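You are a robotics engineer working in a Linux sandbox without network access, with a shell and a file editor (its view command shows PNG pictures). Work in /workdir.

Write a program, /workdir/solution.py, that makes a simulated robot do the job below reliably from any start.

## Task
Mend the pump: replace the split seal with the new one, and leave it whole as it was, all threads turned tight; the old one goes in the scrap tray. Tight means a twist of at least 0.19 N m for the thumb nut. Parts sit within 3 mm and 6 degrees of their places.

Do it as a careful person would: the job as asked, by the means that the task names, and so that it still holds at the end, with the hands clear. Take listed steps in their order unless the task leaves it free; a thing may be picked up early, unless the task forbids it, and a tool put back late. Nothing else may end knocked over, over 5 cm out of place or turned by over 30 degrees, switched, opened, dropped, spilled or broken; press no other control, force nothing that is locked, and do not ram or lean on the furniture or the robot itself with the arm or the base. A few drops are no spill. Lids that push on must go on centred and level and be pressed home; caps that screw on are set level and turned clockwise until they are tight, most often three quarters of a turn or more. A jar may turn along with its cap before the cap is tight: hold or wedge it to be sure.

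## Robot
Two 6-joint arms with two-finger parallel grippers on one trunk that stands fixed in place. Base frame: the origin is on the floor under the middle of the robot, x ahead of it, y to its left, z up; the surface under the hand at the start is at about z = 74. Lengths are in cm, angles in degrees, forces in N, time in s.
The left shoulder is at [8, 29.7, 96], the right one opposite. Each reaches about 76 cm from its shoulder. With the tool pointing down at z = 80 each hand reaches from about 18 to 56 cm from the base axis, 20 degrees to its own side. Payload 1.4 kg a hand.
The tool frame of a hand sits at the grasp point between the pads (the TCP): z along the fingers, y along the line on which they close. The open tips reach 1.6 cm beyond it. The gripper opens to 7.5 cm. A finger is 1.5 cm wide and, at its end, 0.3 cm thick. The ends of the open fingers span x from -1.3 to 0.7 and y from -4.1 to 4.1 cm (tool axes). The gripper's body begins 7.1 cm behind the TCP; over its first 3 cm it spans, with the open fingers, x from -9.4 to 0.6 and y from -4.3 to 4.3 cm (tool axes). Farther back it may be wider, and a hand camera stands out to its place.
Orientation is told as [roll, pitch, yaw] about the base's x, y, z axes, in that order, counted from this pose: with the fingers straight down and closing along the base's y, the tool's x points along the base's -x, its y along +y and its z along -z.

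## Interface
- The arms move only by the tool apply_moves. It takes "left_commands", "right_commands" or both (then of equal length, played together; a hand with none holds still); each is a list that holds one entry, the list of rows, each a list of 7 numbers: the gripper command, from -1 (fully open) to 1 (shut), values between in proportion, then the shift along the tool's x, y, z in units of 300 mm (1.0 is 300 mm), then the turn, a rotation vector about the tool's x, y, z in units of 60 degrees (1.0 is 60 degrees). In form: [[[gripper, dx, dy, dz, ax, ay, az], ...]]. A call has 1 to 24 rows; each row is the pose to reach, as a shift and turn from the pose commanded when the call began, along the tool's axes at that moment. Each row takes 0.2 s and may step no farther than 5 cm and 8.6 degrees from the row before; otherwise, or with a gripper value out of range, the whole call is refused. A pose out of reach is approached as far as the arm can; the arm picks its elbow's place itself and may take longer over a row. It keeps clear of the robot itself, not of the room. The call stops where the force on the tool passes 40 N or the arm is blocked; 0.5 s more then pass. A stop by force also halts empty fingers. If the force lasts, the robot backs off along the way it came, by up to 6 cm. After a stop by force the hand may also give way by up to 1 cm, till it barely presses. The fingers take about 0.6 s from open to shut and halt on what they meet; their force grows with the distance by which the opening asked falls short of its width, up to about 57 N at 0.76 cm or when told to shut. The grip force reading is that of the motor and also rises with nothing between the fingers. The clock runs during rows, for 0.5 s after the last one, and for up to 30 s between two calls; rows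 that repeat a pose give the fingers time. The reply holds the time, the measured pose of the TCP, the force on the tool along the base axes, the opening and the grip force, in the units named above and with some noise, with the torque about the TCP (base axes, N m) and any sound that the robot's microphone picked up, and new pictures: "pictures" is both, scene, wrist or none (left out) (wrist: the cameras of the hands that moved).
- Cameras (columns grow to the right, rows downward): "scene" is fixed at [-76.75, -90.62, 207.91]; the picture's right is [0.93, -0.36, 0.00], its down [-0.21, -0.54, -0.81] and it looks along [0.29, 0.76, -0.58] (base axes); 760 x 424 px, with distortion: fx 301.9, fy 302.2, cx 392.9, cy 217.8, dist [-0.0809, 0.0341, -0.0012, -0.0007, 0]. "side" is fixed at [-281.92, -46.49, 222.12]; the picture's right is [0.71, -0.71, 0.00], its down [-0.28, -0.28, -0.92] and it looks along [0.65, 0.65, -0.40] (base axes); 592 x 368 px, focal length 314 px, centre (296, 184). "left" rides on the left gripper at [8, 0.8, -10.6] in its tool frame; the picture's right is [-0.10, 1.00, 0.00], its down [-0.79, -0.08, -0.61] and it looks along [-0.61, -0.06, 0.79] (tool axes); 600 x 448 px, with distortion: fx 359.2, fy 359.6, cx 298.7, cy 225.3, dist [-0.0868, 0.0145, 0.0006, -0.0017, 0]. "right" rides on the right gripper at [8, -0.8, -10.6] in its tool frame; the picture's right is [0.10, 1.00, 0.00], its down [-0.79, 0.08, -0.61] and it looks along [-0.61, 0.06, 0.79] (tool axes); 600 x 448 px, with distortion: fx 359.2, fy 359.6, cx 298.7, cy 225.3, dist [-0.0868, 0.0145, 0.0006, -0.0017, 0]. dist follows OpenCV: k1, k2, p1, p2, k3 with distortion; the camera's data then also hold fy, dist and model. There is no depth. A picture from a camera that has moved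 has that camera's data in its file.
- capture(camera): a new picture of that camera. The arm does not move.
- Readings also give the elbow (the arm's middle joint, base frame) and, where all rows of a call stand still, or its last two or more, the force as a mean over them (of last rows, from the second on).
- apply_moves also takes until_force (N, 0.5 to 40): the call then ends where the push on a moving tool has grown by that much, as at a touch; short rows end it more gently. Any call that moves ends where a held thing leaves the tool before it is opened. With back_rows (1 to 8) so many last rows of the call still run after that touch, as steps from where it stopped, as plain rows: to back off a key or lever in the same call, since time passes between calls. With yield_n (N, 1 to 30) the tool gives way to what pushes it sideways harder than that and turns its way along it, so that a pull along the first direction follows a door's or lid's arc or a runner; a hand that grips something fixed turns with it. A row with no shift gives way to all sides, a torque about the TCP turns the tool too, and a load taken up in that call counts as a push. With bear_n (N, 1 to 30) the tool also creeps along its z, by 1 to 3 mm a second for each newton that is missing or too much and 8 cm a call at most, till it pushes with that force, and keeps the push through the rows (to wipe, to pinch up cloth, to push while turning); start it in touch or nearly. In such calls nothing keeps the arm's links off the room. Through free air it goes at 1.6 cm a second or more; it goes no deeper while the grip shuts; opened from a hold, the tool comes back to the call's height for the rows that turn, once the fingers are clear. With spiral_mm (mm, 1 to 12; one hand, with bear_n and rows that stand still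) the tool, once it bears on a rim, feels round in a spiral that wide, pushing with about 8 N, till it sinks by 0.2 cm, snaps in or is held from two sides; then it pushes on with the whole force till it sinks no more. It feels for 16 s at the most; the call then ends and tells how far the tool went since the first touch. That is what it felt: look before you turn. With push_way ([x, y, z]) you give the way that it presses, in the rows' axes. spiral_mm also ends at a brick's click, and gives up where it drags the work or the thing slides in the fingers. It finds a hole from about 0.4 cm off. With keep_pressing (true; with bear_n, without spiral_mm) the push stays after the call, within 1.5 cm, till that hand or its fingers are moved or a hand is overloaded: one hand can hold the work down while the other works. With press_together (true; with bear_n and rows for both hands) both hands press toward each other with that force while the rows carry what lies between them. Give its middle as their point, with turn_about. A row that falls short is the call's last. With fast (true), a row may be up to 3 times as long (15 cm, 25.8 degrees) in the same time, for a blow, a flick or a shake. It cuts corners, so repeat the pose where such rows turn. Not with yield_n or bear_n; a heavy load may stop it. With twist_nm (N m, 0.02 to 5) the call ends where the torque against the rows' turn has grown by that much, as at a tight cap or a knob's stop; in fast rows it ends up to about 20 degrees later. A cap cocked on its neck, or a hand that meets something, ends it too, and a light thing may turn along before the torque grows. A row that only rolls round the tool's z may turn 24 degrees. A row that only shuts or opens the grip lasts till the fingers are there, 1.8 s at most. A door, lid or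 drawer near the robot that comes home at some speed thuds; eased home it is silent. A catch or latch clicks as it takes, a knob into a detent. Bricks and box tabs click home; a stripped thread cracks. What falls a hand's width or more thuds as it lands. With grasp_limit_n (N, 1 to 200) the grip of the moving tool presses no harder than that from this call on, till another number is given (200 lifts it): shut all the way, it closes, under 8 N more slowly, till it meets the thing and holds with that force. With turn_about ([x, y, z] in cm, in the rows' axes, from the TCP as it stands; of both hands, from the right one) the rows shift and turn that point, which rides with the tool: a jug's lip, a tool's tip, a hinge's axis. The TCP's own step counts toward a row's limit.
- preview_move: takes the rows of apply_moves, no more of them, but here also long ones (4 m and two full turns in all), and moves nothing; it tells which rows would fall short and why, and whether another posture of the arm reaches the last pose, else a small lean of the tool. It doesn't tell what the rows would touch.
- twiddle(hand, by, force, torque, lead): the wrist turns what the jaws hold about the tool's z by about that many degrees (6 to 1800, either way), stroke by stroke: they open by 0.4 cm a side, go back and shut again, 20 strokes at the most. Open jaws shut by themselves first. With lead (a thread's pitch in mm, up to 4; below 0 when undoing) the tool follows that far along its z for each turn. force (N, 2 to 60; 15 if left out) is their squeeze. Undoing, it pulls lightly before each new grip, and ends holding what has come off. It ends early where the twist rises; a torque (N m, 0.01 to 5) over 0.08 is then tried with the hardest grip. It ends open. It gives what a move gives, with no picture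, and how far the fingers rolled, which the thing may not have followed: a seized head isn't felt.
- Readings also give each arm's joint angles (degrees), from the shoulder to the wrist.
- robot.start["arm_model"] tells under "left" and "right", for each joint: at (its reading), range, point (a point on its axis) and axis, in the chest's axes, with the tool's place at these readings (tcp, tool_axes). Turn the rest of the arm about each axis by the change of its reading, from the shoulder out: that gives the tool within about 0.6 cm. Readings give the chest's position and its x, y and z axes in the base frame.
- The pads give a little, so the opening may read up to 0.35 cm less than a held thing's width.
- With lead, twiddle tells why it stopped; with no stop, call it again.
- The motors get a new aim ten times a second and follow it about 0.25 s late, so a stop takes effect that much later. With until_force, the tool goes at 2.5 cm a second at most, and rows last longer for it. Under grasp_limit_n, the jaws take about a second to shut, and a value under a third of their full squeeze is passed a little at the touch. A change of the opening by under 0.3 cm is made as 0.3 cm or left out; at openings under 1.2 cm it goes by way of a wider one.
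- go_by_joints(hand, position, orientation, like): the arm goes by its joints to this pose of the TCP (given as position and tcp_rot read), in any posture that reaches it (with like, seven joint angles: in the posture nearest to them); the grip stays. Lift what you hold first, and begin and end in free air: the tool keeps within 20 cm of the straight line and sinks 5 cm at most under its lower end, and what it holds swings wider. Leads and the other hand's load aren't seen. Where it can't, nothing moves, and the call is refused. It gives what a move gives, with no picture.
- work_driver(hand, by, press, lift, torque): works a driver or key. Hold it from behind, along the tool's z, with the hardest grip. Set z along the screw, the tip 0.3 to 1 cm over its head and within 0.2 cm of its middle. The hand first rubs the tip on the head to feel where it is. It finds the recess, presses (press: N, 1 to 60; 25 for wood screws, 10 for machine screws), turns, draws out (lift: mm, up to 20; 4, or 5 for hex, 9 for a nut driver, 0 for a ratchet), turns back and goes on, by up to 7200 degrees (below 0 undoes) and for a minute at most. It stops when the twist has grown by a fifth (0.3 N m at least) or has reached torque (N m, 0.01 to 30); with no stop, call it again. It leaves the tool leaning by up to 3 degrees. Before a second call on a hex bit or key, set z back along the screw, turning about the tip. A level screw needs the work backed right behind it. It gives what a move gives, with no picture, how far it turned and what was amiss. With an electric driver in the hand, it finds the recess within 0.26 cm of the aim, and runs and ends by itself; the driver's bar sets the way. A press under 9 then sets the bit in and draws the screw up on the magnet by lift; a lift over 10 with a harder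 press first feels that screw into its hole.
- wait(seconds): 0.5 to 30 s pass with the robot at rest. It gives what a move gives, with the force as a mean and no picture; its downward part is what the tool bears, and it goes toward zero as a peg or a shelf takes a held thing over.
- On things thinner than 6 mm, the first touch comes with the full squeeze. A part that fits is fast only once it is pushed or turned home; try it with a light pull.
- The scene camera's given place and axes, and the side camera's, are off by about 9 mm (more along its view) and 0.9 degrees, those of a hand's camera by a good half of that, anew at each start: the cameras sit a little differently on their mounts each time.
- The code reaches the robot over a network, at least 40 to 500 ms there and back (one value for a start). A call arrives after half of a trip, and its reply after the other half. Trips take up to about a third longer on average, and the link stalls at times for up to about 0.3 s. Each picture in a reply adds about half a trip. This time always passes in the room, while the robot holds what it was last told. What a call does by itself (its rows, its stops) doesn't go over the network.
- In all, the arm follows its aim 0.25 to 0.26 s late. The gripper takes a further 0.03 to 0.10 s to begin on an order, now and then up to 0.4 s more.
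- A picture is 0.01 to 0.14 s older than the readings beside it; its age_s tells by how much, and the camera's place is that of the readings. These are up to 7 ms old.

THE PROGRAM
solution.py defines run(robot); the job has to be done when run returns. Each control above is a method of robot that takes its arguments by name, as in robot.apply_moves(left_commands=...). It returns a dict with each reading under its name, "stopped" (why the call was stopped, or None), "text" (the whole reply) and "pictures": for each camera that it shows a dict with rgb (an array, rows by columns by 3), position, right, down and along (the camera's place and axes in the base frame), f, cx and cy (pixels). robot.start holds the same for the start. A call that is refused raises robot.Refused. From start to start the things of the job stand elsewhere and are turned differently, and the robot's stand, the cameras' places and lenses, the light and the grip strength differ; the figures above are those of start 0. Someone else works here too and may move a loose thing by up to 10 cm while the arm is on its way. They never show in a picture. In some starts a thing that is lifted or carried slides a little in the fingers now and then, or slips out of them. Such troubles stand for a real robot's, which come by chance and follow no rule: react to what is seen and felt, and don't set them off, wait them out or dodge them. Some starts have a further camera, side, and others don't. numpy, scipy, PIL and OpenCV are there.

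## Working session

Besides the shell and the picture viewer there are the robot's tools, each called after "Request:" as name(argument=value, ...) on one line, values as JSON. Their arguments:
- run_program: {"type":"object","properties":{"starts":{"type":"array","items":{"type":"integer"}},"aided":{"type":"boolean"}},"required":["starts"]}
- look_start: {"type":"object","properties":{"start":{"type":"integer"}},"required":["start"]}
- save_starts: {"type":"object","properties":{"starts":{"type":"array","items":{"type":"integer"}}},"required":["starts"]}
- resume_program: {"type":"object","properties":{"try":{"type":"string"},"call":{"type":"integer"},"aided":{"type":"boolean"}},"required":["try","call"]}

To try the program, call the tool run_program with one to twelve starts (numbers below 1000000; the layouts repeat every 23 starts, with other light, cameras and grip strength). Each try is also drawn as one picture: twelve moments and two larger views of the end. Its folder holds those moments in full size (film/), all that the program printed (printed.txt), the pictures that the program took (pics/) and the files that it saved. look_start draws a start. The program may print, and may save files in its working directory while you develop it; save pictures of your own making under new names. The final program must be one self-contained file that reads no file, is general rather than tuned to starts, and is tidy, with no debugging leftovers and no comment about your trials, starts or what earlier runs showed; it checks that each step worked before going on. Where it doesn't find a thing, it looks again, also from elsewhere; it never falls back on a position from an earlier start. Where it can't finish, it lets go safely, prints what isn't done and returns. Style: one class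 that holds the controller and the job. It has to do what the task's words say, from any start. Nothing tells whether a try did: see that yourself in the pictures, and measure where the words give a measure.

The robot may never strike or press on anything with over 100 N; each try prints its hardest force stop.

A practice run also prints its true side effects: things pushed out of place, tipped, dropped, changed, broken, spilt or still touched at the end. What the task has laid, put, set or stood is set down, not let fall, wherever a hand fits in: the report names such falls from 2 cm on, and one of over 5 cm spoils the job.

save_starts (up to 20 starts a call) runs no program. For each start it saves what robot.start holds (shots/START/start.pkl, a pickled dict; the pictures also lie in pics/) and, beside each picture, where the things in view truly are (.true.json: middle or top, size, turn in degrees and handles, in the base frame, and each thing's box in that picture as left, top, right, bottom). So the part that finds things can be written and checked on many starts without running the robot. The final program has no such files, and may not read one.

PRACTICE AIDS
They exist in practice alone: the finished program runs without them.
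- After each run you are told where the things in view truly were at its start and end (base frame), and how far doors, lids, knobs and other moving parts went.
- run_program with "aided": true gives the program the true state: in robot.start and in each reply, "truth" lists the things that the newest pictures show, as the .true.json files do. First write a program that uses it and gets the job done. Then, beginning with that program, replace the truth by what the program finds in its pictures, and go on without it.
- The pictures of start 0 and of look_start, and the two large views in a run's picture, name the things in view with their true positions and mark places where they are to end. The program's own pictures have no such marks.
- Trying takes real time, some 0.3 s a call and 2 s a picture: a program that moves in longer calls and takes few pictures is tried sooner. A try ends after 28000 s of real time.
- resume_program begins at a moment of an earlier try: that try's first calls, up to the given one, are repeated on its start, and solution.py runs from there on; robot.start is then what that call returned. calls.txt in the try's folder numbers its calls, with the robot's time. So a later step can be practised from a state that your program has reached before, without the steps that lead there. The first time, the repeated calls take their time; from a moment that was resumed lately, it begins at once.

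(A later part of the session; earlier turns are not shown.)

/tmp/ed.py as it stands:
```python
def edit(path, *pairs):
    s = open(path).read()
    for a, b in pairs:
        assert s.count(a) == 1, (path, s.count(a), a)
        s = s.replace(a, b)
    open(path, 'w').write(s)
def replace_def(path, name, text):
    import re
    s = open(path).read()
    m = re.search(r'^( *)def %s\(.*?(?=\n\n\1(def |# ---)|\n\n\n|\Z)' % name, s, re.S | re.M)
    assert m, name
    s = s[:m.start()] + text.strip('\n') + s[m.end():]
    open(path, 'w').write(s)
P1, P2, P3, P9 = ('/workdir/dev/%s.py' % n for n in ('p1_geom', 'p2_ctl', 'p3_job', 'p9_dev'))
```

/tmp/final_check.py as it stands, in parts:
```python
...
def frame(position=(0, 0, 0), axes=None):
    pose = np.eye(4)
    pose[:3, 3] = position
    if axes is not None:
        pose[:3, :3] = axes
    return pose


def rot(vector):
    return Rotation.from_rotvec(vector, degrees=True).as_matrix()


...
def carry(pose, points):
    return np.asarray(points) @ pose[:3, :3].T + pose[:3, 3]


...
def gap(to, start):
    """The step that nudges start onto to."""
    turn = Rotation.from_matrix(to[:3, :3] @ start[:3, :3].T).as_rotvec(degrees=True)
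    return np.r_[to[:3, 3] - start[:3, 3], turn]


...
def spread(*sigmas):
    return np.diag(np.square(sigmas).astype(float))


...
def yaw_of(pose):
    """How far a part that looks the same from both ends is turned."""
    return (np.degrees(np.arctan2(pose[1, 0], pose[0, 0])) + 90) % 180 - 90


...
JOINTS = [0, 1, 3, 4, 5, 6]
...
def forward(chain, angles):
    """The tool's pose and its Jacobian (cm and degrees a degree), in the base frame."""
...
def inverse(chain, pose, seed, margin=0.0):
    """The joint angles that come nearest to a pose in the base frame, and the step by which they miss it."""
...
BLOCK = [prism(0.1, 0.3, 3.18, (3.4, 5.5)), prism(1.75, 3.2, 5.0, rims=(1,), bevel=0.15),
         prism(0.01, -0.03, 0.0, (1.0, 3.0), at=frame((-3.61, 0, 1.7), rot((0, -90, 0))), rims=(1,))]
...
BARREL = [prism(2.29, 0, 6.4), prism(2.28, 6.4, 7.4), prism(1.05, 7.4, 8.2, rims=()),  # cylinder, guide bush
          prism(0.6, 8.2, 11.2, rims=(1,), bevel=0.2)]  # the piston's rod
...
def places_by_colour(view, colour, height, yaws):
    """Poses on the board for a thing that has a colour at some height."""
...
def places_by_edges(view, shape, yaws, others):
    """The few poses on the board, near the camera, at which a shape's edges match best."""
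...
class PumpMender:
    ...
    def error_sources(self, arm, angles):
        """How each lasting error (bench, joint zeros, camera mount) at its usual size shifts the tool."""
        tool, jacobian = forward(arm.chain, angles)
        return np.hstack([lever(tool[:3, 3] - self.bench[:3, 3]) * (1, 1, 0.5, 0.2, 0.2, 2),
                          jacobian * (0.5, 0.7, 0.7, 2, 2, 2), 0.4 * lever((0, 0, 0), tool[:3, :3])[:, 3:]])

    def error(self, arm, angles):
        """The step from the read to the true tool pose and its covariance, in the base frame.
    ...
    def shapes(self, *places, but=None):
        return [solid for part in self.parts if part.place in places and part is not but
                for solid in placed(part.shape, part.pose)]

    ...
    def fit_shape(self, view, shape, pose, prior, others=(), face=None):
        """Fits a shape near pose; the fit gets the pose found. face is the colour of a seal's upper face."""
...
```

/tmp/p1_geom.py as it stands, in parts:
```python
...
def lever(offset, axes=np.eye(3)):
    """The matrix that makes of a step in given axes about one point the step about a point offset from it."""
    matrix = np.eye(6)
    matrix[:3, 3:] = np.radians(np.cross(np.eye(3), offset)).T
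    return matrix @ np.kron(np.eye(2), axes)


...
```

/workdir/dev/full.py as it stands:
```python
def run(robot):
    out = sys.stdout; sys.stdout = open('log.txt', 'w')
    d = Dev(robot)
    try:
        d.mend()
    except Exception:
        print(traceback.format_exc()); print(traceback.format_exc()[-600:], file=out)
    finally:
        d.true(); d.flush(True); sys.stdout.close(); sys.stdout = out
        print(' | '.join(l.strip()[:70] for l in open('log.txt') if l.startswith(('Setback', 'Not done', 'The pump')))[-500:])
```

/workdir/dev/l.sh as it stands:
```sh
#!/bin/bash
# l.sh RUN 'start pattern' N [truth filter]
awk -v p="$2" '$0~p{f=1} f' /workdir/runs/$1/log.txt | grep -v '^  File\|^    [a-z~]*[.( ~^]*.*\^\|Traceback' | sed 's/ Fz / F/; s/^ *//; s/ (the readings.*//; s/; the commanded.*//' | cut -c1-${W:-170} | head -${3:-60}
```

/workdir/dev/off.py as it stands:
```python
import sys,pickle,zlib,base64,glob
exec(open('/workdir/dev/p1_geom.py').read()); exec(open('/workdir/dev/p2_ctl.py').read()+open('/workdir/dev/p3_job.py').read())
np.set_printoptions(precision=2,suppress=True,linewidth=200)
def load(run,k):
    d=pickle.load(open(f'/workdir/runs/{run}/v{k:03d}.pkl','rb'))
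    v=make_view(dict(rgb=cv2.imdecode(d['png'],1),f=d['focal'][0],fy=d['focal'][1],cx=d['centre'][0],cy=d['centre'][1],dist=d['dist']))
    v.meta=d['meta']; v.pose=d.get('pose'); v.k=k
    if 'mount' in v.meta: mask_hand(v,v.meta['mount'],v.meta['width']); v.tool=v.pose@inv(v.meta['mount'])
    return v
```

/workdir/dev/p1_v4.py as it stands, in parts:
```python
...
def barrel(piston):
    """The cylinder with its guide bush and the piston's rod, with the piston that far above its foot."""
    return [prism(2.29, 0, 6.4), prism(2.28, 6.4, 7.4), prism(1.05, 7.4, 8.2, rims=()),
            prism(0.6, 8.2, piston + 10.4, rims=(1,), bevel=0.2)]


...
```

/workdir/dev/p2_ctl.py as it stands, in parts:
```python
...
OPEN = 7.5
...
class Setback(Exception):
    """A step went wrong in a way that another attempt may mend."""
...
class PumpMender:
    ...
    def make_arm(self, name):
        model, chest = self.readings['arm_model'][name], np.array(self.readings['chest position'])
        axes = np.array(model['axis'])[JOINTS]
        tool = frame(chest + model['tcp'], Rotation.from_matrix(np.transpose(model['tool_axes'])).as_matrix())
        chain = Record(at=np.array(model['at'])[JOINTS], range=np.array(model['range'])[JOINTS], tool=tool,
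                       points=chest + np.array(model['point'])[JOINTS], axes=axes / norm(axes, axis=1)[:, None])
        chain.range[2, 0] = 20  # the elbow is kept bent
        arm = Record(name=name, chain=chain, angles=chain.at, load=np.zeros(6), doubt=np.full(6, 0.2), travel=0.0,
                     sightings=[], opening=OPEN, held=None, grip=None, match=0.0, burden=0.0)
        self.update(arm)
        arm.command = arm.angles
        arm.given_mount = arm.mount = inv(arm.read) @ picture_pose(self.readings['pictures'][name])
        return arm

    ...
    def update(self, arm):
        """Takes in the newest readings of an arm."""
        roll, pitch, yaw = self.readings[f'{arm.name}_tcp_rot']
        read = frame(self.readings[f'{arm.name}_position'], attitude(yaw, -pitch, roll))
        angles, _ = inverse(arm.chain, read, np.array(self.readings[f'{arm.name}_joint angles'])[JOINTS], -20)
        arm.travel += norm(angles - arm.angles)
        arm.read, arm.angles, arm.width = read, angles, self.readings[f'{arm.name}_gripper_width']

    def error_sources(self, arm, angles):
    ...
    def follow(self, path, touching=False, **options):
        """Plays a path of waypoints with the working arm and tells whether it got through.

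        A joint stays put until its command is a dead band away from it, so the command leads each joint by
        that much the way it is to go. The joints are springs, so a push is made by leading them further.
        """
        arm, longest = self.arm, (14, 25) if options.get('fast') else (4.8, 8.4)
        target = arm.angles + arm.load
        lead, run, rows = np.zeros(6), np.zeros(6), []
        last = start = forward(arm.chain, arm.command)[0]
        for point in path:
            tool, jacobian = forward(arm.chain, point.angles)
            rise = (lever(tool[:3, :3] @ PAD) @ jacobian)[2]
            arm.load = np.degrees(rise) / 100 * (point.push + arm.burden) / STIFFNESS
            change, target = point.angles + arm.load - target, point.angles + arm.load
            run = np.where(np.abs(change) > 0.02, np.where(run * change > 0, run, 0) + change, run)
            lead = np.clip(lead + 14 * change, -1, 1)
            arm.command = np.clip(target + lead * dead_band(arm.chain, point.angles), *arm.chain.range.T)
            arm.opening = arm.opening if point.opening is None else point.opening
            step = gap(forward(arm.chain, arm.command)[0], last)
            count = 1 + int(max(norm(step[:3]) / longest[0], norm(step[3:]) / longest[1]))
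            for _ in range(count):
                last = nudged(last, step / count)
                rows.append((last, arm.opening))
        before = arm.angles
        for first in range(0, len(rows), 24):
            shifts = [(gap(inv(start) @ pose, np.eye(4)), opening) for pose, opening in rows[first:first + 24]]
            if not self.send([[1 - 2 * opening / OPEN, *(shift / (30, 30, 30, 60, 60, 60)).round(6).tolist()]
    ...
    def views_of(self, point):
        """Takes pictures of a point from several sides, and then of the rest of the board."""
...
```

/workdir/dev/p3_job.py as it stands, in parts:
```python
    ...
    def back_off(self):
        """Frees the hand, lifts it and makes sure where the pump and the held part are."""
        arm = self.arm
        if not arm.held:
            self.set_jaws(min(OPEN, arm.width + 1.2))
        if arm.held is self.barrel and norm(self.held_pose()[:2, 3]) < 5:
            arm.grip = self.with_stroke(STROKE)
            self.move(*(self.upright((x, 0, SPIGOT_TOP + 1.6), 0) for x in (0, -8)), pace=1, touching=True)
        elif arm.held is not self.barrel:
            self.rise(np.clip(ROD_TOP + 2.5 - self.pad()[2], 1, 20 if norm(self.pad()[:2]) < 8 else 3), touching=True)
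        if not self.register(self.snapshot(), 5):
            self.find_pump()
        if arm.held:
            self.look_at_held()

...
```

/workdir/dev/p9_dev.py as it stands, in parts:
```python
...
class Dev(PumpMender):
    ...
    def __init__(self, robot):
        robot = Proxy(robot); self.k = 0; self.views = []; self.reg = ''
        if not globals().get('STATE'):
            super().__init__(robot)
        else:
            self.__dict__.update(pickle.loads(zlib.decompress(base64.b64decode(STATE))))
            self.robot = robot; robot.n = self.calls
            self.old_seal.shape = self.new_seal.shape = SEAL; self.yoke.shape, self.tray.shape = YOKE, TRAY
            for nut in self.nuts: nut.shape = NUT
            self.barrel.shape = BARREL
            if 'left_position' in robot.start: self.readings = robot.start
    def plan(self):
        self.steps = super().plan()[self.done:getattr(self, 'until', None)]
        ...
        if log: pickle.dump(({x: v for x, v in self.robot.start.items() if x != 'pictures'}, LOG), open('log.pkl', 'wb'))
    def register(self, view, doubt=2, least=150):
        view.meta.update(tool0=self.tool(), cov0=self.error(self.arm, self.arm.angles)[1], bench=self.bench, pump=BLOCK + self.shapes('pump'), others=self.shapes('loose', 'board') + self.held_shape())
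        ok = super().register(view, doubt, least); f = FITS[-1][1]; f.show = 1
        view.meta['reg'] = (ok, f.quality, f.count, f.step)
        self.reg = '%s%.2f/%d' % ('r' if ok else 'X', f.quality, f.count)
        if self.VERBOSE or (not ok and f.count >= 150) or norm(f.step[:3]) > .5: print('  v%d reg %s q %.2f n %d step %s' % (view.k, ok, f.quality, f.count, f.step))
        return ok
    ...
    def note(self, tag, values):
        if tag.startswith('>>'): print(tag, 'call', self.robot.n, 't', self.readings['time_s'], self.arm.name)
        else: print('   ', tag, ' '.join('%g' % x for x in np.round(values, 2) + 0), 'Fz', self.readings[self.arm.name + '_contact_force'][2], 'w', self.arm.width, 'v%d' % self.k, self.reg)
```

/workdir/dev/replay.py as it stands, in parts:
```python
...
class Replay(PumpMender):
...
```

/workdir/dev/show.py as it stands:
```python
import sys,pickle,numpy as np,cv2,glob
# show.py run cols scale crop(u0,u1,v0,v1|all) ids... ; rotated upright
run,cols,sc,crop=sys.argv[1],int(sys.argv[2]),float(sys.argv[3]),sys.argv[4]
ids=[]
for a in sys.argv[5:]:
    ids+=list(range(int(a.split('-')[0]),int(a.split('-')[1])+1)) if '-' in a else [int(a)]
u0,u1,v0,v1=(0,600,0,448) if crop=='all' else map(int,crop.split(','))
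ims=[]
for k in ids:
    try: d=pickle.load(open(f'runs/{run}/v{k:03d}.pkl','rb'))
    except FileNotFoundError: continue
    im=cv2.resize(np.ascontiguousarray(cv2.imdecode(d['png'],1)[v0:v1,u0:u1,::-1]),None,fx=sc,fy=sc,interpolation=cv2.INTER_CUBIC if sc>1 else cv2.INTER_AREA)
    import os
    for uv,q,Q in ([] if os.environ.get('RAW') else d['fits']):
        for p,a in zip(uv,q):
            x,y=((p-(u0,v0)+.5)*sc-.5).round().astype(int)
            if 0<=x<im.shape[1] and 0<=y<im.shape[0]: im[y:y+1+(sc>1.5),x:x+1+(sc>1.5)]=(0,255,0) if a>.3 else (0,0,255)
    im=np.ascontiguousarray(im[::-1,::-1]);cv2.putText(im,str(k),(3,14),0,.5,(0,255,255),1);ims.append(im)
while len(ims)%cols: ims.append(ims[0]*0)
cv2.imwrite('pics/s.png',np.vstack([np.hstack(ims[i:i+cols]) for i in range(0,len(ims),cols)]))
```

View /workdir/pics/s.png

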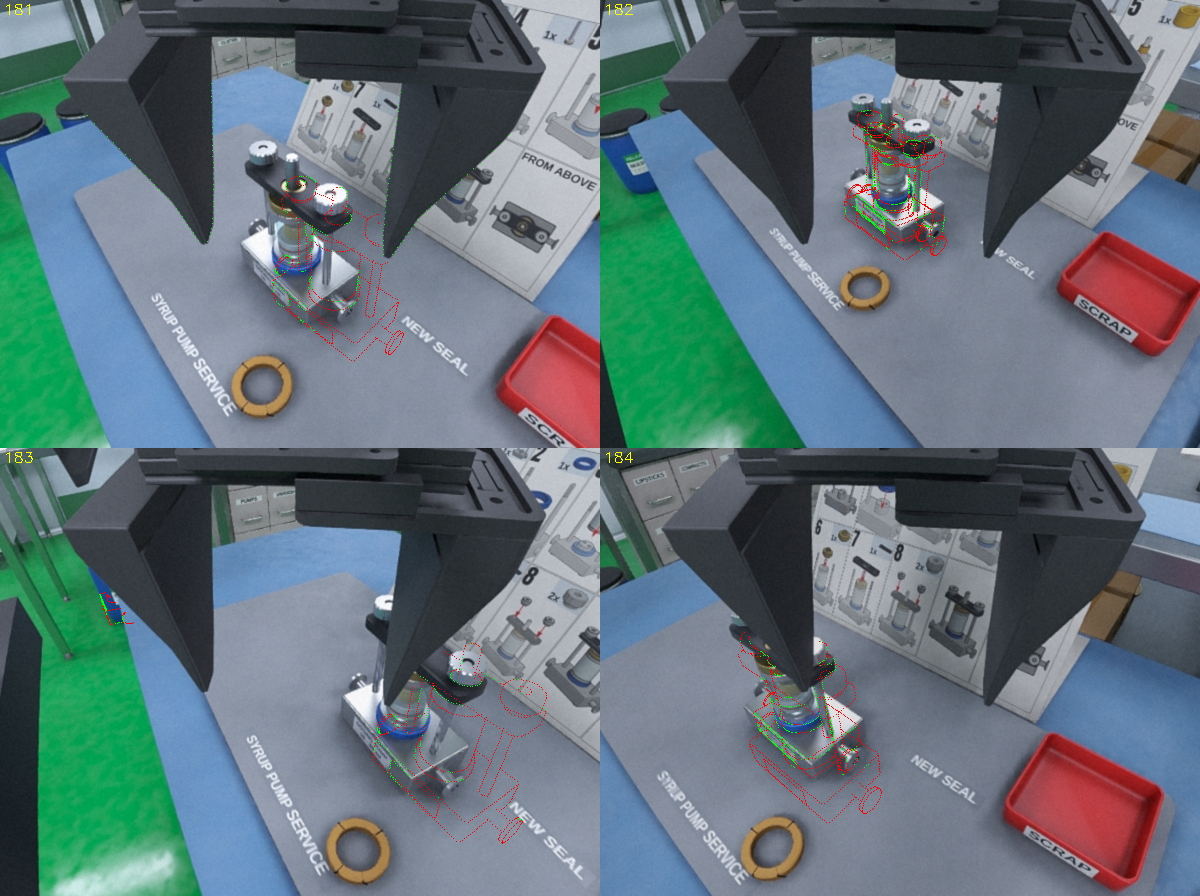

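```bash
cd /workdir && cat dev/replay.py; sed -n 14,100p dev/p1_geom.py
```

```text
exec(open('/workdir/dev/off.py').read())
class Replay(PumpMender):
    def __init__(s,run,call):
        s.__dict__.update(pickle.loads(zlib.decompress(base64.b64decode(open(f'/workdir/runs/{run}/state_{call}.txt').read()))))
        s.old_seal.shape=s.new_seal.shape=SEAL; s.yoke.shape,s.tray.shape,s.barrel.shape=YOKE,TRAY,BARREL
        for n in s.nuts: n.shape=NUT
        s.run=run
    def snapshot(s):
        v=load(s.run,s.k); m=v.meta; a=s.arm
        a.read,a.angles,a.width,a.travel=m['read'],m['angles'],m['width'],m['travel']
        v.pose=s.tool()@a.mount; s.view=v
        return v
    def truth(s,name):
        t=s.view.meta['truth']; b=[a for a in t if a['name']=='valve block']; p=[a for a in t if name in a['name']]
        if not b or not p: return None
        b=b[0]; return carry(inv(frame((*b['centre'][:2],74.8),rot((0,0,b['yaw']+90)))),p[0]['centre'])
CASES=[('032_start0',191,range(82,92)),('032_start0',262,range(113,122)),('032_start2',232,range(101,106)),('032_start4',194,range(83,94)),('032_start4',238,range(102,113))]
from scipy.linalg import block_diag
from scipy.spatial.transform import Rotation


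# ---------------------------------------------------------------- poses

def frame(position=(0, 0, 0), axes=None):
    pose = np.eye(4)
    pose[:3, 3] = position
    if axes is not None:
        pose[:3, :3] = axes
    return pose


def rot(vector):
    return Rotation.from_rotvec(vector, degrees=True).as_matrix()


def attitude(yaw, tilt, roll=0.0):
    """Tool axes with the fingers raised from straight down by tilt, toward the heading yaw."""
    return Rotation.from_euler('xyz', [roll, -tilt, yaw], degrees=True).as_matrix() @ np.diag([-1.0, 1.0, -1.0])


def carry(pose, points):
    return np.asarray(points) @ pose[:3, :3].T + pose[:3, 3]


def nudged(pose, step):
    """The pose shifted by step[:3] and turned about its own origin by step[3:]."""
    return frame(pose[:3, 3] + step[:3], rot(step[3:]) @ pose[:3, :3])


def gap(to, start):
    """The step that nudges start onto to."""
    turn = Rotation.from_matrix(to[:3, :3] @ start[:3, :3].T).as_rotvec(degrees=True)
    return np.r_[to[:3, 3] - start[:3, 3], turn]


def heading(pose):
    return np.degrees(np.arctan2(-pose[1, 0], -pose[0, 0]))


def between(start, end, share):
    """A tool pose on the way from start to end; the hand turns by the front, as its wrist requires."""
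    turn = np.r_[end[:3, 3] - start[:3, 3], 0, 0, heading(end) - heading(start)]
    rest = gap(nudged(end, -turn), start)
    return nudged(nudged(start, share * rest), share * turn)


def raised(pose, height):
    return frame((0, 0, height)) @ pose


def spread(*sigmas):
    return np.diag(np.square(sigmas).astype(float))


def lever(offset, axes=np.eye(3)):
    """The matrix that makes of a step in given axes about one point the step about a point offset from it."""
    matrix = np.eye(6)
    matrix[:3, 3:] = np.radians(np.cross(np.eye(3), offset)).T
    return matrix @ np.kron(np.eye(2), axes)


def lean(pose):
    return np.degrees(np.arccos(min(pose[2, 2], 1)))


def yaw_of(pose):
    """How far a part that looks the same from both ends is turned."""
    return (np.degrees(np.arctan2(pose[1, 0], pose[0, 0])) + 90) % 180 - 90


def ahead(yaw):
    return rot((0, 0, yaw))[:, 0]


# ---------------------------------------------------------------- arm kinematics

JOINTS = [0, 1, 3, 4, 5, 6]
STIFFNESS = np.array([1.4, 1.4, 1.4, 0.175, 0.175, 0.175])  # N m a degree


def forward(chain, angles):
    """The tool's pose and its Jacobian (cm and degrees a degree), in the base frame."""
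    moved, axes, points = np.eye(4), [], []
    for axis, point, turn in zip(chain.axes, chain.points, Rotation.from_rotvec(
```

```bash
cd /workdir && cat dev/off.py; cat > dev/an17.py <<'E'
exec(open('/workdir/dev/replay.py').read())
import time
s=Replay('050_start31',468); s.arm=s.arms['right']
shape=BLOCK+s.shapes('pump')
for k in (181,182,183,184,185):
    v=load('050_start31',k); m=v.meta; p0=v.pose.copy(); res=[]
    t=time.time()
    for pitch in (0,-5,5,-10,10):
        for roll in (0,-5,5):
            v.pose=p0@frame(axes=rot((pitch,0,roll)))
            for pose in places_by_colour(v,'blue',3.8,(0,-10,10)):
                if norm(pose[:2,3])>25: continue
                f=s.fit_shape(v,shape,pose,spread(1,1,.7,2,2,3))
                if f.count>250: res.append((f.quality,pitch,roll,round(yaw_of(pose)),gap(inv(f.pose)@v.pose@inv(m['mount']),p0@inv(m['mount']))))
    res.sort(key=lambda r:-r[0])
    print(k,len(res),'%.1fs'%(time.time()-t),m['angles'])
    for r in res[:5]: print('   q %.2f'%r[0],*r[1:])
E
python3 dev/an17.py
```

```text
import sys,pickle,zlib,base64,glob
exec(open('/workdir/dev/p1_geom.py').read()); exec(open('/workdir/dev/p2_ctl.py').read()+open('/workdir/dev/p3_job.py').read())
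np.set_printoptions(precision=2,suppress=True,linewidth=200)
def load(run,k):
    d=pickle.load(open(f'/workdir/runs/{run}/v{k:03d}.pkl','rb'))
    v=make_view(dict(rgb=cv2.imdecode(d['png'],1),f=d['focal'][0],fy=d['focal'][1],cx=d['centre'][0],cy=d['centre'][1],dist=d['dist']))
    v.meta=d['meta']; v.pose=d.get('pose'); v.k=k
    if 'mount' in v.meta: mask_hand(v,v.meta['mount'],v.meta['width']); v.tool=v.pose@inv(v.meta['mount'])
    return v
181 36 19.1s [43.2  41.6  47.88 70.41 90.53  0.09]
   q 0.64 10 5 -10 [-0.39 -4.3  -1.31 -5.69  9.16  5.36]
   q 0.64 10 0 0 [-0.46 -4.25 -1.29 -5.81  9.08  5.17]
   q 0.62 10 0 -10 [-0.39 -4.29 -1.34 -5.76  9.01  5.5 ]
   q 0.49 5 0 0 [-1.27 -4.76 -1.1  -4.88  7.82  4.38]
   q 0.48 10 5 0 [-0.61 -4.03 -1.35 -5.6   9.39  4.05]
182 27 13.5s [41.91 11.58 92.36 56.05 90.38  0.48]
   q 0.62 10 5 -10 [ 1.67 -4.55 -1.64 -5.11  9.1   6.19]
   q 0.62 10 0 -10 [ 1.64 -4.54 -1.67 -5.17  8.94  6.19]
   q 0.62 10 0 0 [ 1.47 -4.43 -1.61 -5.3   8.92  5.77]
   q 0.61 10 5 0 [ 1.47 -4.38 -1.6  -5.26  9.05  5.66]
   q 0.40 5 0 -10 [ 0.03 -8.46 -1.36 -4.34  4.45  8.96]
183 42 19.3s [54.02 40.83 49.37 69.59 89.87 -0.64]
   q 0.63 10 5 -10 [ 0.75 -5.32 -1.47 -7.48  7.72  5.59]
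   q 0.63 10 0 -10 [ 0.69 -5.35 -1.48 -7.49  7.55  5.63]
   q 0.62 10 0 0 [ 0.66 -5.28 -1.45 -7.54  7.61  5.35]
   q 0.49 5 5 -10 [ 0.6  -6.14 -1.57 -5.93  7.12  6.61]
   q 0.40 5 -5 0 [-2.65 -5.8  -1.44 -7.    1.53  2.92]
184 42 18.7s [32.33 48.36 36.4  75.22 90.21  0.31]
   q 0.65 10 5 -10 [-1.52 -2.92 -1.38 -3.42 10.42  5.63]
   q 0.59 5 5 -10 [-1.77 -3.44 -1.38 -2.37  9.88  5.73]
   q 0.58 5 0 0 [-1.96 -3.14 -1.19 -3.24  9.8   5.01]
   q 0.50 10 0 -10 [-0.68 -2.38 -1.77 -4.07 10.68  7.57]
   q 0.47 10 0 0 [-1.88 -2.62 -1.35 -3.95 10.03  4.45]
185 36 18.8s [43.99 38.18 53.71 67.89 89.88  1.03]
   q 0.63 10 0 0 [ 0.02 -4.37 -1.44 -6.    8.91  5.22]
   q 0.63 10 5 -10 [ 0.08 -4.41 -1.47 -5.9   8.99  5.4 ]
   q 0.63 10 0 -10 [ 0.06 -4.42 -1.47 -5.92  8.88  5.45]
   q 0.55 10 5 0 [-0.02 -4.28 -1.48 -5.83  9.08  4.85]
   q 0.50 5 0 0 [-0.8  -4.91 -1.26 -4.99  7.63  4.53]
```

```bash
cd /workdir && cat > dev/an18.py <<'E'
exec(open('/workdir/dev/replay.py').read())
from scipy.optimize import least_squares
def zeros(chain,data):
    def res(z): return np.concatenate([gap(T,forward(chain,a+z)[0] @ inv(forward(chain,a)[0]) @ rd)*(5,5,5,2,2,2) for a,rd,T in data]+[z/10])
    r=least_squares(res,np.zeros(6)); return r.x, (r.fun[:-6].reshape(-1,6)/(5,5,5,2,2,2)).std(0)
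s=Replay('050_start31',468); s.arm=s.arms['right']; shape=BLOCK+s.shapes('pump'); data=[]
for k in (181,182,183,184,185):
    v=load('050_start31',k); m=v.meta; v.pose=v.pose@frame(axes=rot((10,0,5)))
    f=max((s.fit_shape(v,shape,p,spread(1,1,.7,2,2,3)) for p in places_by_colour(v,'blue',3.8,(-10,)) if norm(p[:2,3])<25),key=lambda f:f.quality*(f.count>250))
    T=frame((49,11,74.8))@inv(f.pose)@v.pose@inv(m['mount']); data.append((m['angles'],m['read'],T)); print(gap(T,m['read']))
print('zeros',*zeros(s.arm.chain,data))
for r in sorted(glob.glob('runs/0[45][015]_start*')):
    last=max(int(f.split('_')[-1][:-4]) for f in glob.glob(r+'/state_*.txt')) if glob.glob(r+'/state_*.txt') else None
    if not last: continue
    s=Replay(r[5:],last); out=''
    for name in ('left','right'):
        data=[]
        for f in sorted(glob.glob(r+'/v*.pkl')):
            d=pickle.load(open(f,'rb')); m=d['meta']
            b=[t for t in m['truth'] or [] if t['name']=='valve block']
            if m['arm']==name and m.get('reg',(0,))[0] and b and len(data)<14:
                data.append((m['angles'],m['read'],frame((*b[0]['centre'][:2],74.8),rot((0,0,b[0]['yaw']+90)))@d['pose']@inv(m['mount'])))
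        if data:
            z,e=zeros(s.arms[name].chain,data); out+=' %s %s rms %.2f %.2f'%(name[0],z.round(1),norm(e[:3]),norm(e[3:]))
    print(r[5:],out)
E
python3 dev/an18.py
```

```text
[-1.   -3.4  -1.31 -5.92  9.01  2.45]
[ 0.65 -3.24 -1.64 -5.34  8.96  3.28]
[ 0.46 -4.07 -1.47 -7.67  7.53  2.68]
[-2.46 -2.35 -1.38 -3.68 10.32  2.72]
[-0.52 -3.44 -1.47 -6.12  8.83  2.49]
zeros [-3.2   4.9  -5.54 11.19 -2.94 -5.32] [0.77 0.63 0.53 0.28 0.21 0.29]
040_start10  l [ 0.6 -1.4  1.8 -2.   1.3  0.7] rms 0.18 0.25
041_start1  l [ 0.4 -2.   2.2 -2.5 -0.6 -0. ] rms 0.20 0.26 r [-0.2  1.7 -1.9  2.1  1.6 -3.3] rms 0.11 0.24
041_start10  l [ 0.5 -1.4  1.8 -1.9  1.   0.7] rms 0.24 0.36 r [-0.8  0.1  0.5  0.1 -1.4 -2.5] rms 0.16 0.29
041_start15  l [ 0.4  0.   0.  -0.4  0.5 -4. ] rms 0.15 0.42 r [-0.3 -0.2  0.2  0.4  0.3  5.4] rms 0.14 0.15
041_start3  l [-0.7  0.7 -0.5  1.2 -0.7 -1.5] rms 0.27 0.61 r [-1.9  2.8 -2.9  4.5 -0.6 -0.8] rms 0.15 0.22
041_start5  l [-1.   1.  -1.   2.3 -0.5  0.1] rms 0.42 0.66 r [-0.1  0.6 -0.5  1.3  2.2  0.5] rms 0.12 0.26
041_start7  l [-0.1 -1.2  2.  -1.6 -0.5  1. ] rms 0.22 0.43
045_start11  l [-0.6  0.5 -0.3  1.1 -0.3  0.1] rms 0.34 0.48 r [ 0.3 -1.1  2.3 -2.9 -0.3 -1. ] rms 0.13 0.21
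045_start12  l [ 0.9  1.  -1.3  1.6  1.8 -2.7] rms 0.24 0.47 r [ 0.3 -1.3  3.5 -3.6  0.8  0.7] rms 0.18 0.23
045_start13  l [-0.1 -3.3  4.2 -4.2 -1.   3.3] rms 0.38 0.72 r [ 0.3  0.7 -1.2  0.1  0.3 -3.9] rms 0.28 0.55
045_start16  l [ 0.8 -0.6  0.7 -0.7  1.6  0.5] rms 0.11 0.38 r [ 1.4 -1.   2.2 -3.7  2.7  1.7] rms 0.25 0.37
045_start17  l [ 0.8 -1.6  1.8 -2.   1.1  2. ] rms 0.15 0.29 r [ 1.  -0.3  0.4 -0.8  1.9 -2.5] rms 0.07 0.22
045_start6  l [-0.6 -0.1  0.2  0.4  0.2  5.9] rms 0.21 0.46 r [ 1.1 -0.3  1.1 -1.6  2.6  3. ] rms 0.11 0.34
045_start7  l [-0.1 -1.2  2.1 -1.7 -0.5  1. ] rms 0.21 0.47
045_start8  l [ 0.   0.8 -0.9  1.3  0.7 -2.9] rms 0.34 0.45
050_start13  l [-0.  -3.3  4.2 -4.3 -1.   3.3] rms 0.38 0.72 r [ 0.8 -0.1  0.7 -1.9  1.3 -3.8] rms 0.14 0.57
050_start18  l [-0.3 -0.4  0.5 -0.2 -0.2  0.3] rms 0.17 0.32 r [ 0.1 -0.9  2.  -2.  -0.1 -0. ] rms 0.13 0.20
050_start19  l [ 1.5 -2.5  3.3 -3.7  2.5  1.4] rms 0.45 0.38 r [-0.7 -0.7  1.5 -1.1 -1.3  2.8] rms 0.11 0.11
050_start23  l [-0.6  1.  -1.1  1.7 -0.3  0.8] rms 0.37 0.41 r [-1.   2.5 -3.2  4.4  2.3 -0.6] rms 0.15 0.19
050_start25  l [-0.3 -1.1  1.7 -1.6 -1.1 -1.4] rms 0.17 0.37 r [ 1.3 -0.5  1.2 -1.8  3.  -0.6] rms 0.11 0.17
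050_start30  l [-0.1 -1.2  2.  -1.8 -0.5  1.5] rms 0.24 0.43 r [-0.1  0.9 -1.1  1.5  1.8 -2. ] rms 0.13 0.14
050_start31  l [-0.   0.8 -1.   1.4  0.7 -2.7] rms 0.32 0.58
050_start34  l [-0.6  0.4  0.   0.6 -0.3  0. ] rms 0.26 0.55 r [ 0.1 -1.1  2.4 -3.  -0.7 -1.9] rms 0.12 0.22
```

```bash
cd /workdir && sed -n 1,13p dev/p1_geom.py; sed -n 100,140p dev/p1_geom.py; cat > dev/an19.py <<'E'
exec(open('/workdir/dev/replay.py').read())
def mk(Z,B):
    def src(s,arm,angles):
        tool,J=forward(arm.chain,angles)
        return np.hstack([lever(tool[:3,3]-s.bench[:3,3])*B,J@Z,0.4*lever((0,0,0),tool[:3,:3])[:,3:]])
    return src
pat=np.array([0,1,-1.25,1.7,0,0.])
P={'old':mk(np.diag([.5,.7,.7,2,2,2]),(1,1,.5,.2,.2,2)),
   'new':mk(np.c_[np.diag([.8,.5,.5,1.2,2,2.5]),1.8*pat],(1,1,.5,.2,.2,2)),
   'new2':mk(np.c_[np.diag([.8,.7,.7,1.5,2,2.5]),1.5*pat],(1,1,.5,.2,.2,2)),}
R={k:[] for k in P}
for r in sorted(glob.glob('runs/0[45][05]_start*'))[1:]:
    last=max(int(f.split('_')[-1][:-4]) for f in glob.glob(r+'/state_*.txt'))
    for k,src in P.items():
        s=Replay(r[5:],last); Replay.error_sources=src; arm=s.arms['left']; S=arm.sightings[:70]
        for x in S: x.sources=s.error_sources(arm,x.angles)
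        for i in range(1,len(S)):
            if min(norm(S[i].angles-x.angles) for x in S[:i])<10: continue
            arm.sightings=S[:i]; arm.angles=S[i-1].angles; arm.travel=S[i].travel-norm(S[i].angles-arm.angles); s.jolts=S[i].jolts
            d=S[i].step-s.error(arm,S[i].angles)[0]; R[k].append((i,norm(d[:3]),norm(d[3:])))
for k,a in R.items():
    a=np.array(a); print(k,[(len(b),np.sqrt((b[:,1:]**2).mean(0)).round(3),b[:,1].max().round(2)) for b in (a[a[:,0]<5],a[(a[:,0]>=5)&(a[:,0]<12)],a[a[:,0]>=12])])
E
python3 dev/an19.py
```

```text
"""Replaces the split seal of a dosing pump.

Lengths are in cm and angles in degrees. Poses are 4x4 matrices, and unless said otherwise they are
given in the bench frame: its origin lies on the service board under the pump's axis, z points up, y runs
along the yoke and x away from the robot.
"""
from contextlib import suppress
from itertools import islice
from types import SimpleNamespace as Record

import cv2
import numpy as np
from numpy.linalg import inv, norm
    for axis, point, turn in zip(chain.axes, chain.points, Rotation.from_rotvec(
            chain.axes * (angles - chain.at)[:, None], degrees=True).as_matrix()):
        axes.append(moved[:3, :3] @ axis)
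        points.append(carry(moved, point))
        moved = moved @ frame(point - turn @ point, turn)
    tool = moved @ chain.tool
    return tool, np.c_[np.radians(np.cross(axes, tool[:3, 3] - points)), axes].T


def dead_band(chain, angles):
    """How far each joint's command has to lead before it moves; the shoulder's grows with the arm's reach."""
    tool, _ = forward(chain, angles)
    reach = norm((carry(tool, (-4, 0, -14)) - chain.points[0])[:2])
    return np.array([0.22, max(0.35, 0.027 * reach - 0.25), 0.58, 0.6, 0.55, 0.4])


def inverse(chain, pose, seed, margin=0.0):
    """The joint angles that come nearest to a pose in the base frame, and the step by which they miss it."""
    def assess(angles):
        tool, jacobian = forward(chain, angles)
        return angles, gap(pose, tool) * weight, jacobian * weight[:, None]

    low, high = chain.range[:, 0] + margin, chain.range[:, 1] - margin
    weight, damping = np.array([1, 1, 1, 0.1, 0.1, 0.1]), 1e-4
    angles, miss, jacobian = assess(np.clip(seed, low, high))
    for _ in range(40):
        if norm(miss) < 0.002 or damping > 1:
            break
        pull = jacobian.T @ miss
        usable = jacobian * np.where(pull < 0, angles > low, angles < high)
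        step = np.linalg.solve(usable.T @ usable + damping * np.eye(6), usable.T @ miss)
        trial = assess(np.clip(angles + step * 20 / max(20, np.abs(step).max()), low, high))
        if norm(trial[1]) < norm(miss) - 1e-4:
            (angles, miss, jacobian), damping = trial, max(damping / 4, 1e-5)
        else:
            damping *= 10
    return angles, miss / weight


# ---------------------------------------------------------------- shapes

old [(30, array([0.45, 0.66]), np.float64(1.05)), (58, array([0.2 , 0.51]), np.float64(0.71)), (186, array([0.22, 0.45]), np.float64(0.93))]
new [(30, array([0.5 , 0.68]), np.float64(1.04)), (58, array([0.2 , 0.52]), np.float64(0.68)), (186, array([0.23, 0.45]), np.float64(0.97))]
new2 [(30, array([0.49, 0.67]), np.float64(1.03)), (58, array([0.2 , 0.51]), np.float64(0.68)), (186, array([0.22, 0.45]), np.float64(0.95))]
```

```bash
cd /workdir && python3 - <<'E'
exec(open('/workdir/dev/ed.py').read())
edit(P1,('from itertools import islice','from itertools import islice, product'),
('''STIFFNESS = np.array([1.4, 1.4, 1.4, 0.175, 0.175, 0.175])  # N m a degree
''','''STIFFNESS = np.array([1.4, 1.4, 1.4, 0.175, 0.175, 0.175])  # N m a degree
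# The usual errors of the joints' readings; the last column tilts the hand and leaves the fingertips in place.
JOINT_ERRORS = np.c_[np.diag([0.8, 0.5, 0.5, 1.2, 2, 2.5]), (0, 1.8, -2.2, 3, 0, 0)]
'''))
edit(P2,
('''        arm = Record(name=name, chain=chain, angles=chain.at, load=np.zeros(6), doubt=np.full(6, 0.2), travel=0.0,
                     sightings=[], opening=OPEN, held=None, grip=None, match=0.0, burden=0.0)
''','''        arm = Record(name=name, motors=chain, chain=chain, angles=chain.at, load=np.zeros(6), doubt=np.full(6, 0.2),
                     travel=0.0, sightings=[], opening=OPEN, held=None, grip=None, match=0.0, burden=0.0)
'''),
('''        """Takes in the newest readings of an arm."""''','''        """Takes in an arm's newest readings. motors is the robot's own model of it, and chain the corrected one."""'''),
('''        angles, _ = inverse(arm.chain, read, np.array(self.readings[f'{arm.name}_joint angles'])[JOINTS], -20)
        arm.travel += norm(angles - arm.angles)
        arm.read, arm.angles, arm.width = read, angles, self.readings[f'{arm.name}_gripper_width']
''','''        angles, _ = inverse(arm.motors, read, np.array(self.readings[f'{arm.name}_joint angles'])[JOINTS], -20)
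        arm.travel += norm(angles - arm.angles)
        arm.read = forward(arm.chain, angles)[0] @ inv(forward(arm.motors, angles)[0]) @ read
        arm.angles, arm.width = angles, self.readings[f'{arm.name}_gripper_width']

    def set_zeros(self, tool):
        """Corrects the arm's model by the joint errors that best explain how the hand is seen to be turned."""
        arm = self.arm
        sources = forward(arm.chain, arm.angles)[1] @ JOINT_ERRORS
        cov = sources @ sources.T + spread(10, 10, 0.7, 0.5, 0.5, 2.5)
        zeros = JOINT_ERRORS @ sources.T @ np.linalg.solve(cov, gap(self.bench @ tool, arm.read))
        self.note('zeros', zeros)
        arm.chain = Record(**{**vars(arm.chain), 'at': arm.chain.at - zeros})
        self.update(arm)
'''),
('last = start = forward(arm.chain, arm.command)[0]','last = start = forward(arm.motors, arm.command)[0]'),
('step = gap(forward(arm.chain, arm.command)[0], last)','step = gap(forward(arm.motors, arm.command)[0], last)'),
('''    def register(self, view, doubt=2, least=150):
        """Fits the pump's model to a picture and, if at least that many edge points show, keeps it as a sighting."""
        arm, tool = self.arm, self.bench @ self.tool()
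''','''    def register(self, view, doubt=2, least=150, guess=None):
        """Fits the pump's model to a picture and, if at least that many edge points show, keeps it as a sighting."""
        arm, tool = self.arm, self.bench @ (self.tool() if guess is None else guess)
'''))
replace_def(P2,'find_pump','''    def spot_pump(self, view, colour):
        """The hand's pose about the pump, as a picture shows it, or None. At first the hand may be turned far off."""
        camera, shape, best = view.pose, BLOCK + self.shapes('pump'), (0.48, None)
        turns = sorted(product((0, -5, 5, -10, 10, -15, 15), (0, -6, 6)), key=norm)
        for pitch, roll in turns if colour and not self.arm.sightings else turns[:1]:
            view.pose = camera @ frame(axes=rot((pitch, 0, roll)))
            poses = places_by_colour(view, colour, 3.8, (0, -10, 10)) if colour else \\
                places_by_edges(view, shape, (0, -12, 12, -24, 24), [])
            for pose in (pose for pose in poses if norm(pose[:2, 3]) < 45):
                fit = self.fit_shape(view, shape, pose, spread(1, 1, 0.7, 2, 2, 3))
                if fit.count > 250 and fit.quality > best[0]:
                    self.note('pump', np.r_[gap(fit.pose, np.eye(4)), fit.quality, fit.count, pitch, roll])
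                    best = (fit.quality, inv(fit.pose) @ view.pose @ inv(self.arm.mount))
            if best[0] > 0.55:
                break
        return best[1]

    def find_pump(self):
        """Looks for the pump and, unless it stands where it stood, sets the bench frame by it."""
        arm, known = self.arm, any(arm.sightings for arm in self.arms.values())
        colour = next((part.colour for part in self.parts if part.colour and part.place == 'pump'), None)
        for count, view in enumerate(self.views_of(np.zeros(2))):
            if arm.mount is arm.given_mount and count < 3:
                continue
            if arm.sightings and self.register(view, 5):
                return
            tool = self.spot_pump(view, colour if count < 5 else None)
            if tool is None:
                continue
            if not arm.sightings:
                self.set_zeros(tool)
            pump = self.tool() @ inv(tool)
            if arm.sightings or not known or norm(pump[:2, 3]) > 4:
                shift = frame(carry(pump, (0, 0, 4)) * (1, 1, 0), rot((0, 0, yaw_of(pump))))
                self.bench = self.bench @ shift
                for part in self.parts:
                    if part.place not in ('pump', 'loose'):
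                        part.pose = inv(shift) @ part.pose
            if self.register(view, guess=tool):
                return
        raise Setback('the pump was not found')
''')
edit('/workdir/dev/p9_dev.py',('def register(self, view, doubt=2, least=150):','def register(self, view, doubt=2, least=150, guess=None):'),('super().register(view, doubt, least)','super().register(view, doubt, least, guess)'),
("            self.barrel.shape = BARREL\n","            self.barrel.shape = BARREL\n            for arm in self.arms.values(): arm.motors = getattr(arm, 'motors', arm.chain)\n"))
E
grep -n "forward(" dev/p2_ctl.py dev/p3_job.py | cut -c1-150; dev/mk.sh dev/full.py runs/050_start31/state_468.txt
```

```text
dev/p2_ctl.py:82:        arm.read = forward(arm.chain, angles)[0] @ inv(forward(arm.motors, angles)[0]) @ read
dev/p2_ctl.py:88:        sources = forward(arm.chain, arm.angles)[1] @ JOINT_ERRORS
dev/p2_ctl.py:97:        tool, jacobian = forward(arm.chain, angles)
dev/p2_ctl.py:167:        last = start = forward(arm.motors, arm.command)[0]
dev/p2_ctl.py:169:            tool, jacobian = forward(arm.chain, point.angles)
dev/p2_ctl.py:177:            step = gap(forward(arm.motors, arm.command)[0], last)
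dev/p2_ctl.py:230:            last, end = forward(chain, angles)[0], forward(chain, self.aim(goal, goal is goals[-1]))[0]
dev/p2_ctl.py:242:        read = forward(self.arm.chain, angles)[0]
dev/p2_ctl.py:251:        tool, jacobian = forward(self.arm.chain, self.arm.angles)
```

Request:
resume_program(try="050_start31", call=468, aided=true)

```text
start 31: the program ran to its end; ended at 1032 s after 42 calls; force stops 0; side effects: none; picture: runs/051_start31/film.png
truly, at the start (base frame, cm): new seal middle [47.8, -2.8, 75.3], turned -120.0 degrees; pump cylinder middle [49.0, 11.0, 82.2], turned -90.0 degrees; pump piston middle [49.0, 11.0, 85.0], turned -90.0 degrees; stroke spacer middle [49.0, 11.0, 82.2], turned -90.0 degrees; guide bush middle [49.0, 11.0, 86.0], turned -90.0 degrees; pump yoke middle [49.0, 11.0, 86.9], turned -90.0 degrees; thumb nut middle [49.0, 15.5, 88.2], turned -90.0 degrees; thumb nut middle [49.0, 6.5, 88.2], turned -90.0 degrees; split seal middle [49.0, 11.0, 78.5], turned -90.0 degrees; scrap tray top [58.0, -15.5, 75.2], turned -90.0 degrees; valve block middle [49.0, 11.0, 81.8], turned -90.0 degrees; service board middle [49.0, 11.0, 74.4], turned -90.0 degrees; scrap tray middle [58.0, -15.5, 76.2], turned -90.0 degrees; orange cloth middle [44.4, -37.4, 76.5], its own corners [[53.0, -34.8, 74.5], [51.2, -41.8, 74.5], [47.8, -41.5, 75.0], [38.3, -29.0, 74.5]], 26% lying open; cloth tray middle [46.0, -37.5, 75.2], turned -90.0 degrees
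truly, at the end (base frame, cm): new seal middle [49.0, 11.0, 78.5], turned -155.0 degrees; pump cylinder middle [49.0, 11.0, 82.2], turned -90.0 degrees; pump piston middle [48.9, 11.0, 85.0], turned -90.0 degrees; stroke spacer middle [49.0, 11.0, 82.2], turned -90.0 degrees; guide bush middle [49.0, 11.0, 86.0], turned -90.0 degrees; pump yoke middle [49.0, 11.0, 86.9], turned -90.0 degrees; thumb nut middle [49.1, 15.5, 88.2], turned -178.0 degrees; thumb nut middle [49.0, 6.5, 88.2], turned -143.0 degrees; split seal middle [58.3, -15.6, 75.7], turned -87.0 degrees; scrap tray top [58.0, -15.5, 75.2], turned -90.0 degrees; orange cloth middle [44.4, -37.4, 76.5], its own corners [[53.0, -34.8, 74.5], [51.2, -41.8, 74.5], [47.8, -41.5, 75.0], [38.3, -29.0, 74.5]], 26% lying open; cloth tray middle [46.0, -37.5, 75.2], turned -90.0 degrees; valve block middle [49.0, 11.0, 81.8], turned -90.0 degrees; service board middle [49.0, 11.0, 74.4], turned -90.0 degrees; scrap tray middle [58.0, -15.5, 76.2], turned -90.0 degrees
Setback: the scrap tray is not where it was. | The pump is mended, and the old seal lies in the scrap tray.
```

```bash
cd /workdir && W=140 dev/l.sh 051_start31 '>> old seal: board -> tray' 40
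```

```text
>> old seal: board -> tray call 468 t 944.1 left
pump 3.33 3.81 1.36 1.54 -4.69 -4.73 0.51 1002 5 0 F-2.4 w 7.49 v181 
pump 1.33 1.63 -0.5 -1.52 -2.34 -5.3 0.63 998 10 0 F-2.4 w 7.49 v181 
pump 1.32 1.61 -0.49 -1.6 -2.32 -5.49 0.63 998 10 0 F-2.4 w 7.49 v181 
zeros 0.26 5.63 -6.56 11.2 -2.02 -1.83 F-2.4 w 7.49 v181 
v182 reg False q 0.29 n 504 step [ 0.55 -0.35 -0.04 -0.58 -0.29 -1.07]
locate old seal -11.62 -6.62 0.12 -0.19 -0.13 -57.99 0.8 140 F1.3 w 7.49 v182 X0.29/504
v183 reg False q 0.32 n 404 step [ 0.37 -0.56 -0.01 -0.13 -0.1  -1.33]
locate old seal -11.72 -6.55 0.13 -0.1 -0.01 -57.99 0.79 140 F0.6 w 7.49 v183 X0.32/404
pick 0 0.28 -1.48 F0.6 w 7.49 v183 X0.32/404
v184 reg False q 0.32 n 348 step [ 0.01 -0.12  0.41 -0.12 -1.08 -0.29]
locate old seal -11.78 -6.58 0 -0.18 -0.07 -57.99 0.78 136 F0.8 w 7.49 v184 X0.32/348
pick 0.16 0.16 -0.14 F0.8 w 7.49 v184 X0.32/348
v185 reg False q 0.31 n 347 step [-0.   -0.12  0.42 -0.26 -1.12 -0.24]
locate old seal -11.78 -6.57 0 -0.14 0.07 -57.99 0.78 136 F2.8 w 7.49 v185 X0.31/347
pick 0.21 0.14 -0.07 F2.8 w 7.49 v185 X0.31/347
v186 reg False q 0.32 n 347 step [-0.04 -0.13  0.37 -0.22 -1.09 -0.27]
locate old seal -11.77 -6.58 0.04 -0.14 0 -57.99 0.78 136 F2.0 w 7.49 v186 X0.32/347
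pick 0.21 0.14 -0.07 F2.0 w 7.49 v186 X0.32/347
v187 reg False q 0.28 n 402 step [ 0.36 -0.6  -0.11 -0.1   0.24 -1.07]
held -12.25 -6.99 2.56 -0.03 0.58 41.06 0.79 F-1.1 w 4.75 v187 X0.28/402
truth new 0,0,3.7; cylin 0,0,7.4; pisto -0.1,0,10.2; yoke 0,0,12.1 y-90; nut 0.1,4.5,13.4; nut 0,-4.5,13.4; split -10.9,-8.1,2.7; block 0,0,
>> old seal: hand -> tray call 484 t 991.0 right
locate scrap tray 9.94 -27.48 -1.69 -0.14 -0.07 89.69 0.41 164 F0.4 w 4.75 v188 X0.00/0
locate scrap tray 9.86 -27.52 -1.97 -0.23 -0.08 89.75 0.38 186 F0.9 w 4.75 v189 X0.00/0
Setback: the scrap tray is not where it was.
truth new 0,0,3.7; cylin 0,0,7.4; pisto -0.1,0,10.2; yoke 0,0,12.1 y-90; nut 0.1,4.5,13.4; nut 0,-4.5,13.4; split 8.4,-27.2,3.3 t1; block 0,
v191 reg True q 0.59 n 778 step [ 0.83 -0.26 -0.2  -0.21 -0.19  0.1 ]
held -8.26 -7.6 20.55 -3.57 9.53 40.07 0.73 F-1.6 w 4.75 v192 r0.62/785
truth new 0,0,3.7; cylin 0,0,7.4; pisto -0.1,0,10.2; yoke 0,0,12.1 y-90; nut 0.1,4.5,13.4; nut 0,-4.5,13.4; split -8,-7.6,21 t10; block 0,0,
>> old seal: hand -> tray call 493 t 1003.4 right
v193 reg True q 0.60 n 402 step [ 0.26  0.8  -0.23  0.93  0.08  0.16]
spot scrap tray 9.72 -26.58 -0.81 -0.05 0.48 -0.01 0.73 276 F-1.3 w 4.75 v193 r0.60/402
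locate scrap tray 9.75 -27.39 -1.11 -0.14 0.19 0.72 0.71 275 F-1.8 w 4.75 v195 X0.00/0
locate scrap tray 9.76 -27.33 -0.82 -0.31 0.39 0.05 0.54 185 F0.6 w 4.75 v196 X0.00/0
locate scrap tray 9.78 -27.3 -0.88 -0.25 0.25 0.06 0.51 197 F1.8 w 4.75 v197 X0.00/0
held 9.71 -27.38 3.18 0.07 0.5 11.01 0.75 F1.8 w 4.75 v198 X0.00/0
in tray 0.31 F-2.3 w 6.05 v199 X0.00/0
The pump is mended, and the old seal lies in the scrap tray.
truth new 0,0,3.7; cylin 0,0,7.4; pisto -0.1,0,10.2; yoke 0,0,12.1 y-90; nut 0.1,4.5,13.4; nut 0,-4.5,13.4; split 9.3,-26.6,0.9; block 0,0,7
```

```bash
cd /workdir && grep -h 'scrap tray' runs/050_start*/log.txt | grep -v '>>\|The pump' | awk '{print $1,$4,$5,$6,$9,$10,$11,$16}' | grep -v 'v[0-9][0-9][0-9]' ; python3 dev/show.py 051_start31 2 1.0 all 182 185 188 189
```

```text
spot 9.65 -27.14 -0.45 -1.36 0.59 180 v4
locate 9.74 -27.03 -0.59 -0.26 0.7 275 v5
spot 10.13 -24.57 -0.6 -0.22 0.48 99 v4
spot 9.31 -27.63 -0.44 0.28 0.69 208 v5
locate 9.64 -27.33 -0.78 -0.25 0.73 276 v6
spot 9.41 -26.9 -0.14 2.31 0.53 111 v4
locate 9.53 -26.94 -0.63 -0.05 0.65 276 v5
spot 9.81 -27.19 -0.43 -0.58 0.67 189 v4
locate 9.96 -27.32 -0.72 -0.14 0.69 275 v5
spot 9.48 -27.25 -0.38 -1.94 0.74 156 v4
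locate 9.78 -27.2 -0.81 0.04 0.74 276 v5
spot 11.59 -26.03 1.01 54.55 0.43 140 v4
spot 9.44 -27.76 -0.38 0.14 0.7 226 v5
locate 9.79 -27.3 -0.82 -0.06 0.69 276 v6
spot 8.96 -26.79 -0.35 88.64 0.64 133 v4
locate 9.8 -27.05 -1.09 89.42 0.43 276 v5
spot 9.42 -27.07 -0.45 -1.02 0.66 213 v11
locate 9.36 -27.23 -0.52 -0.12 0.71 275 v12
```

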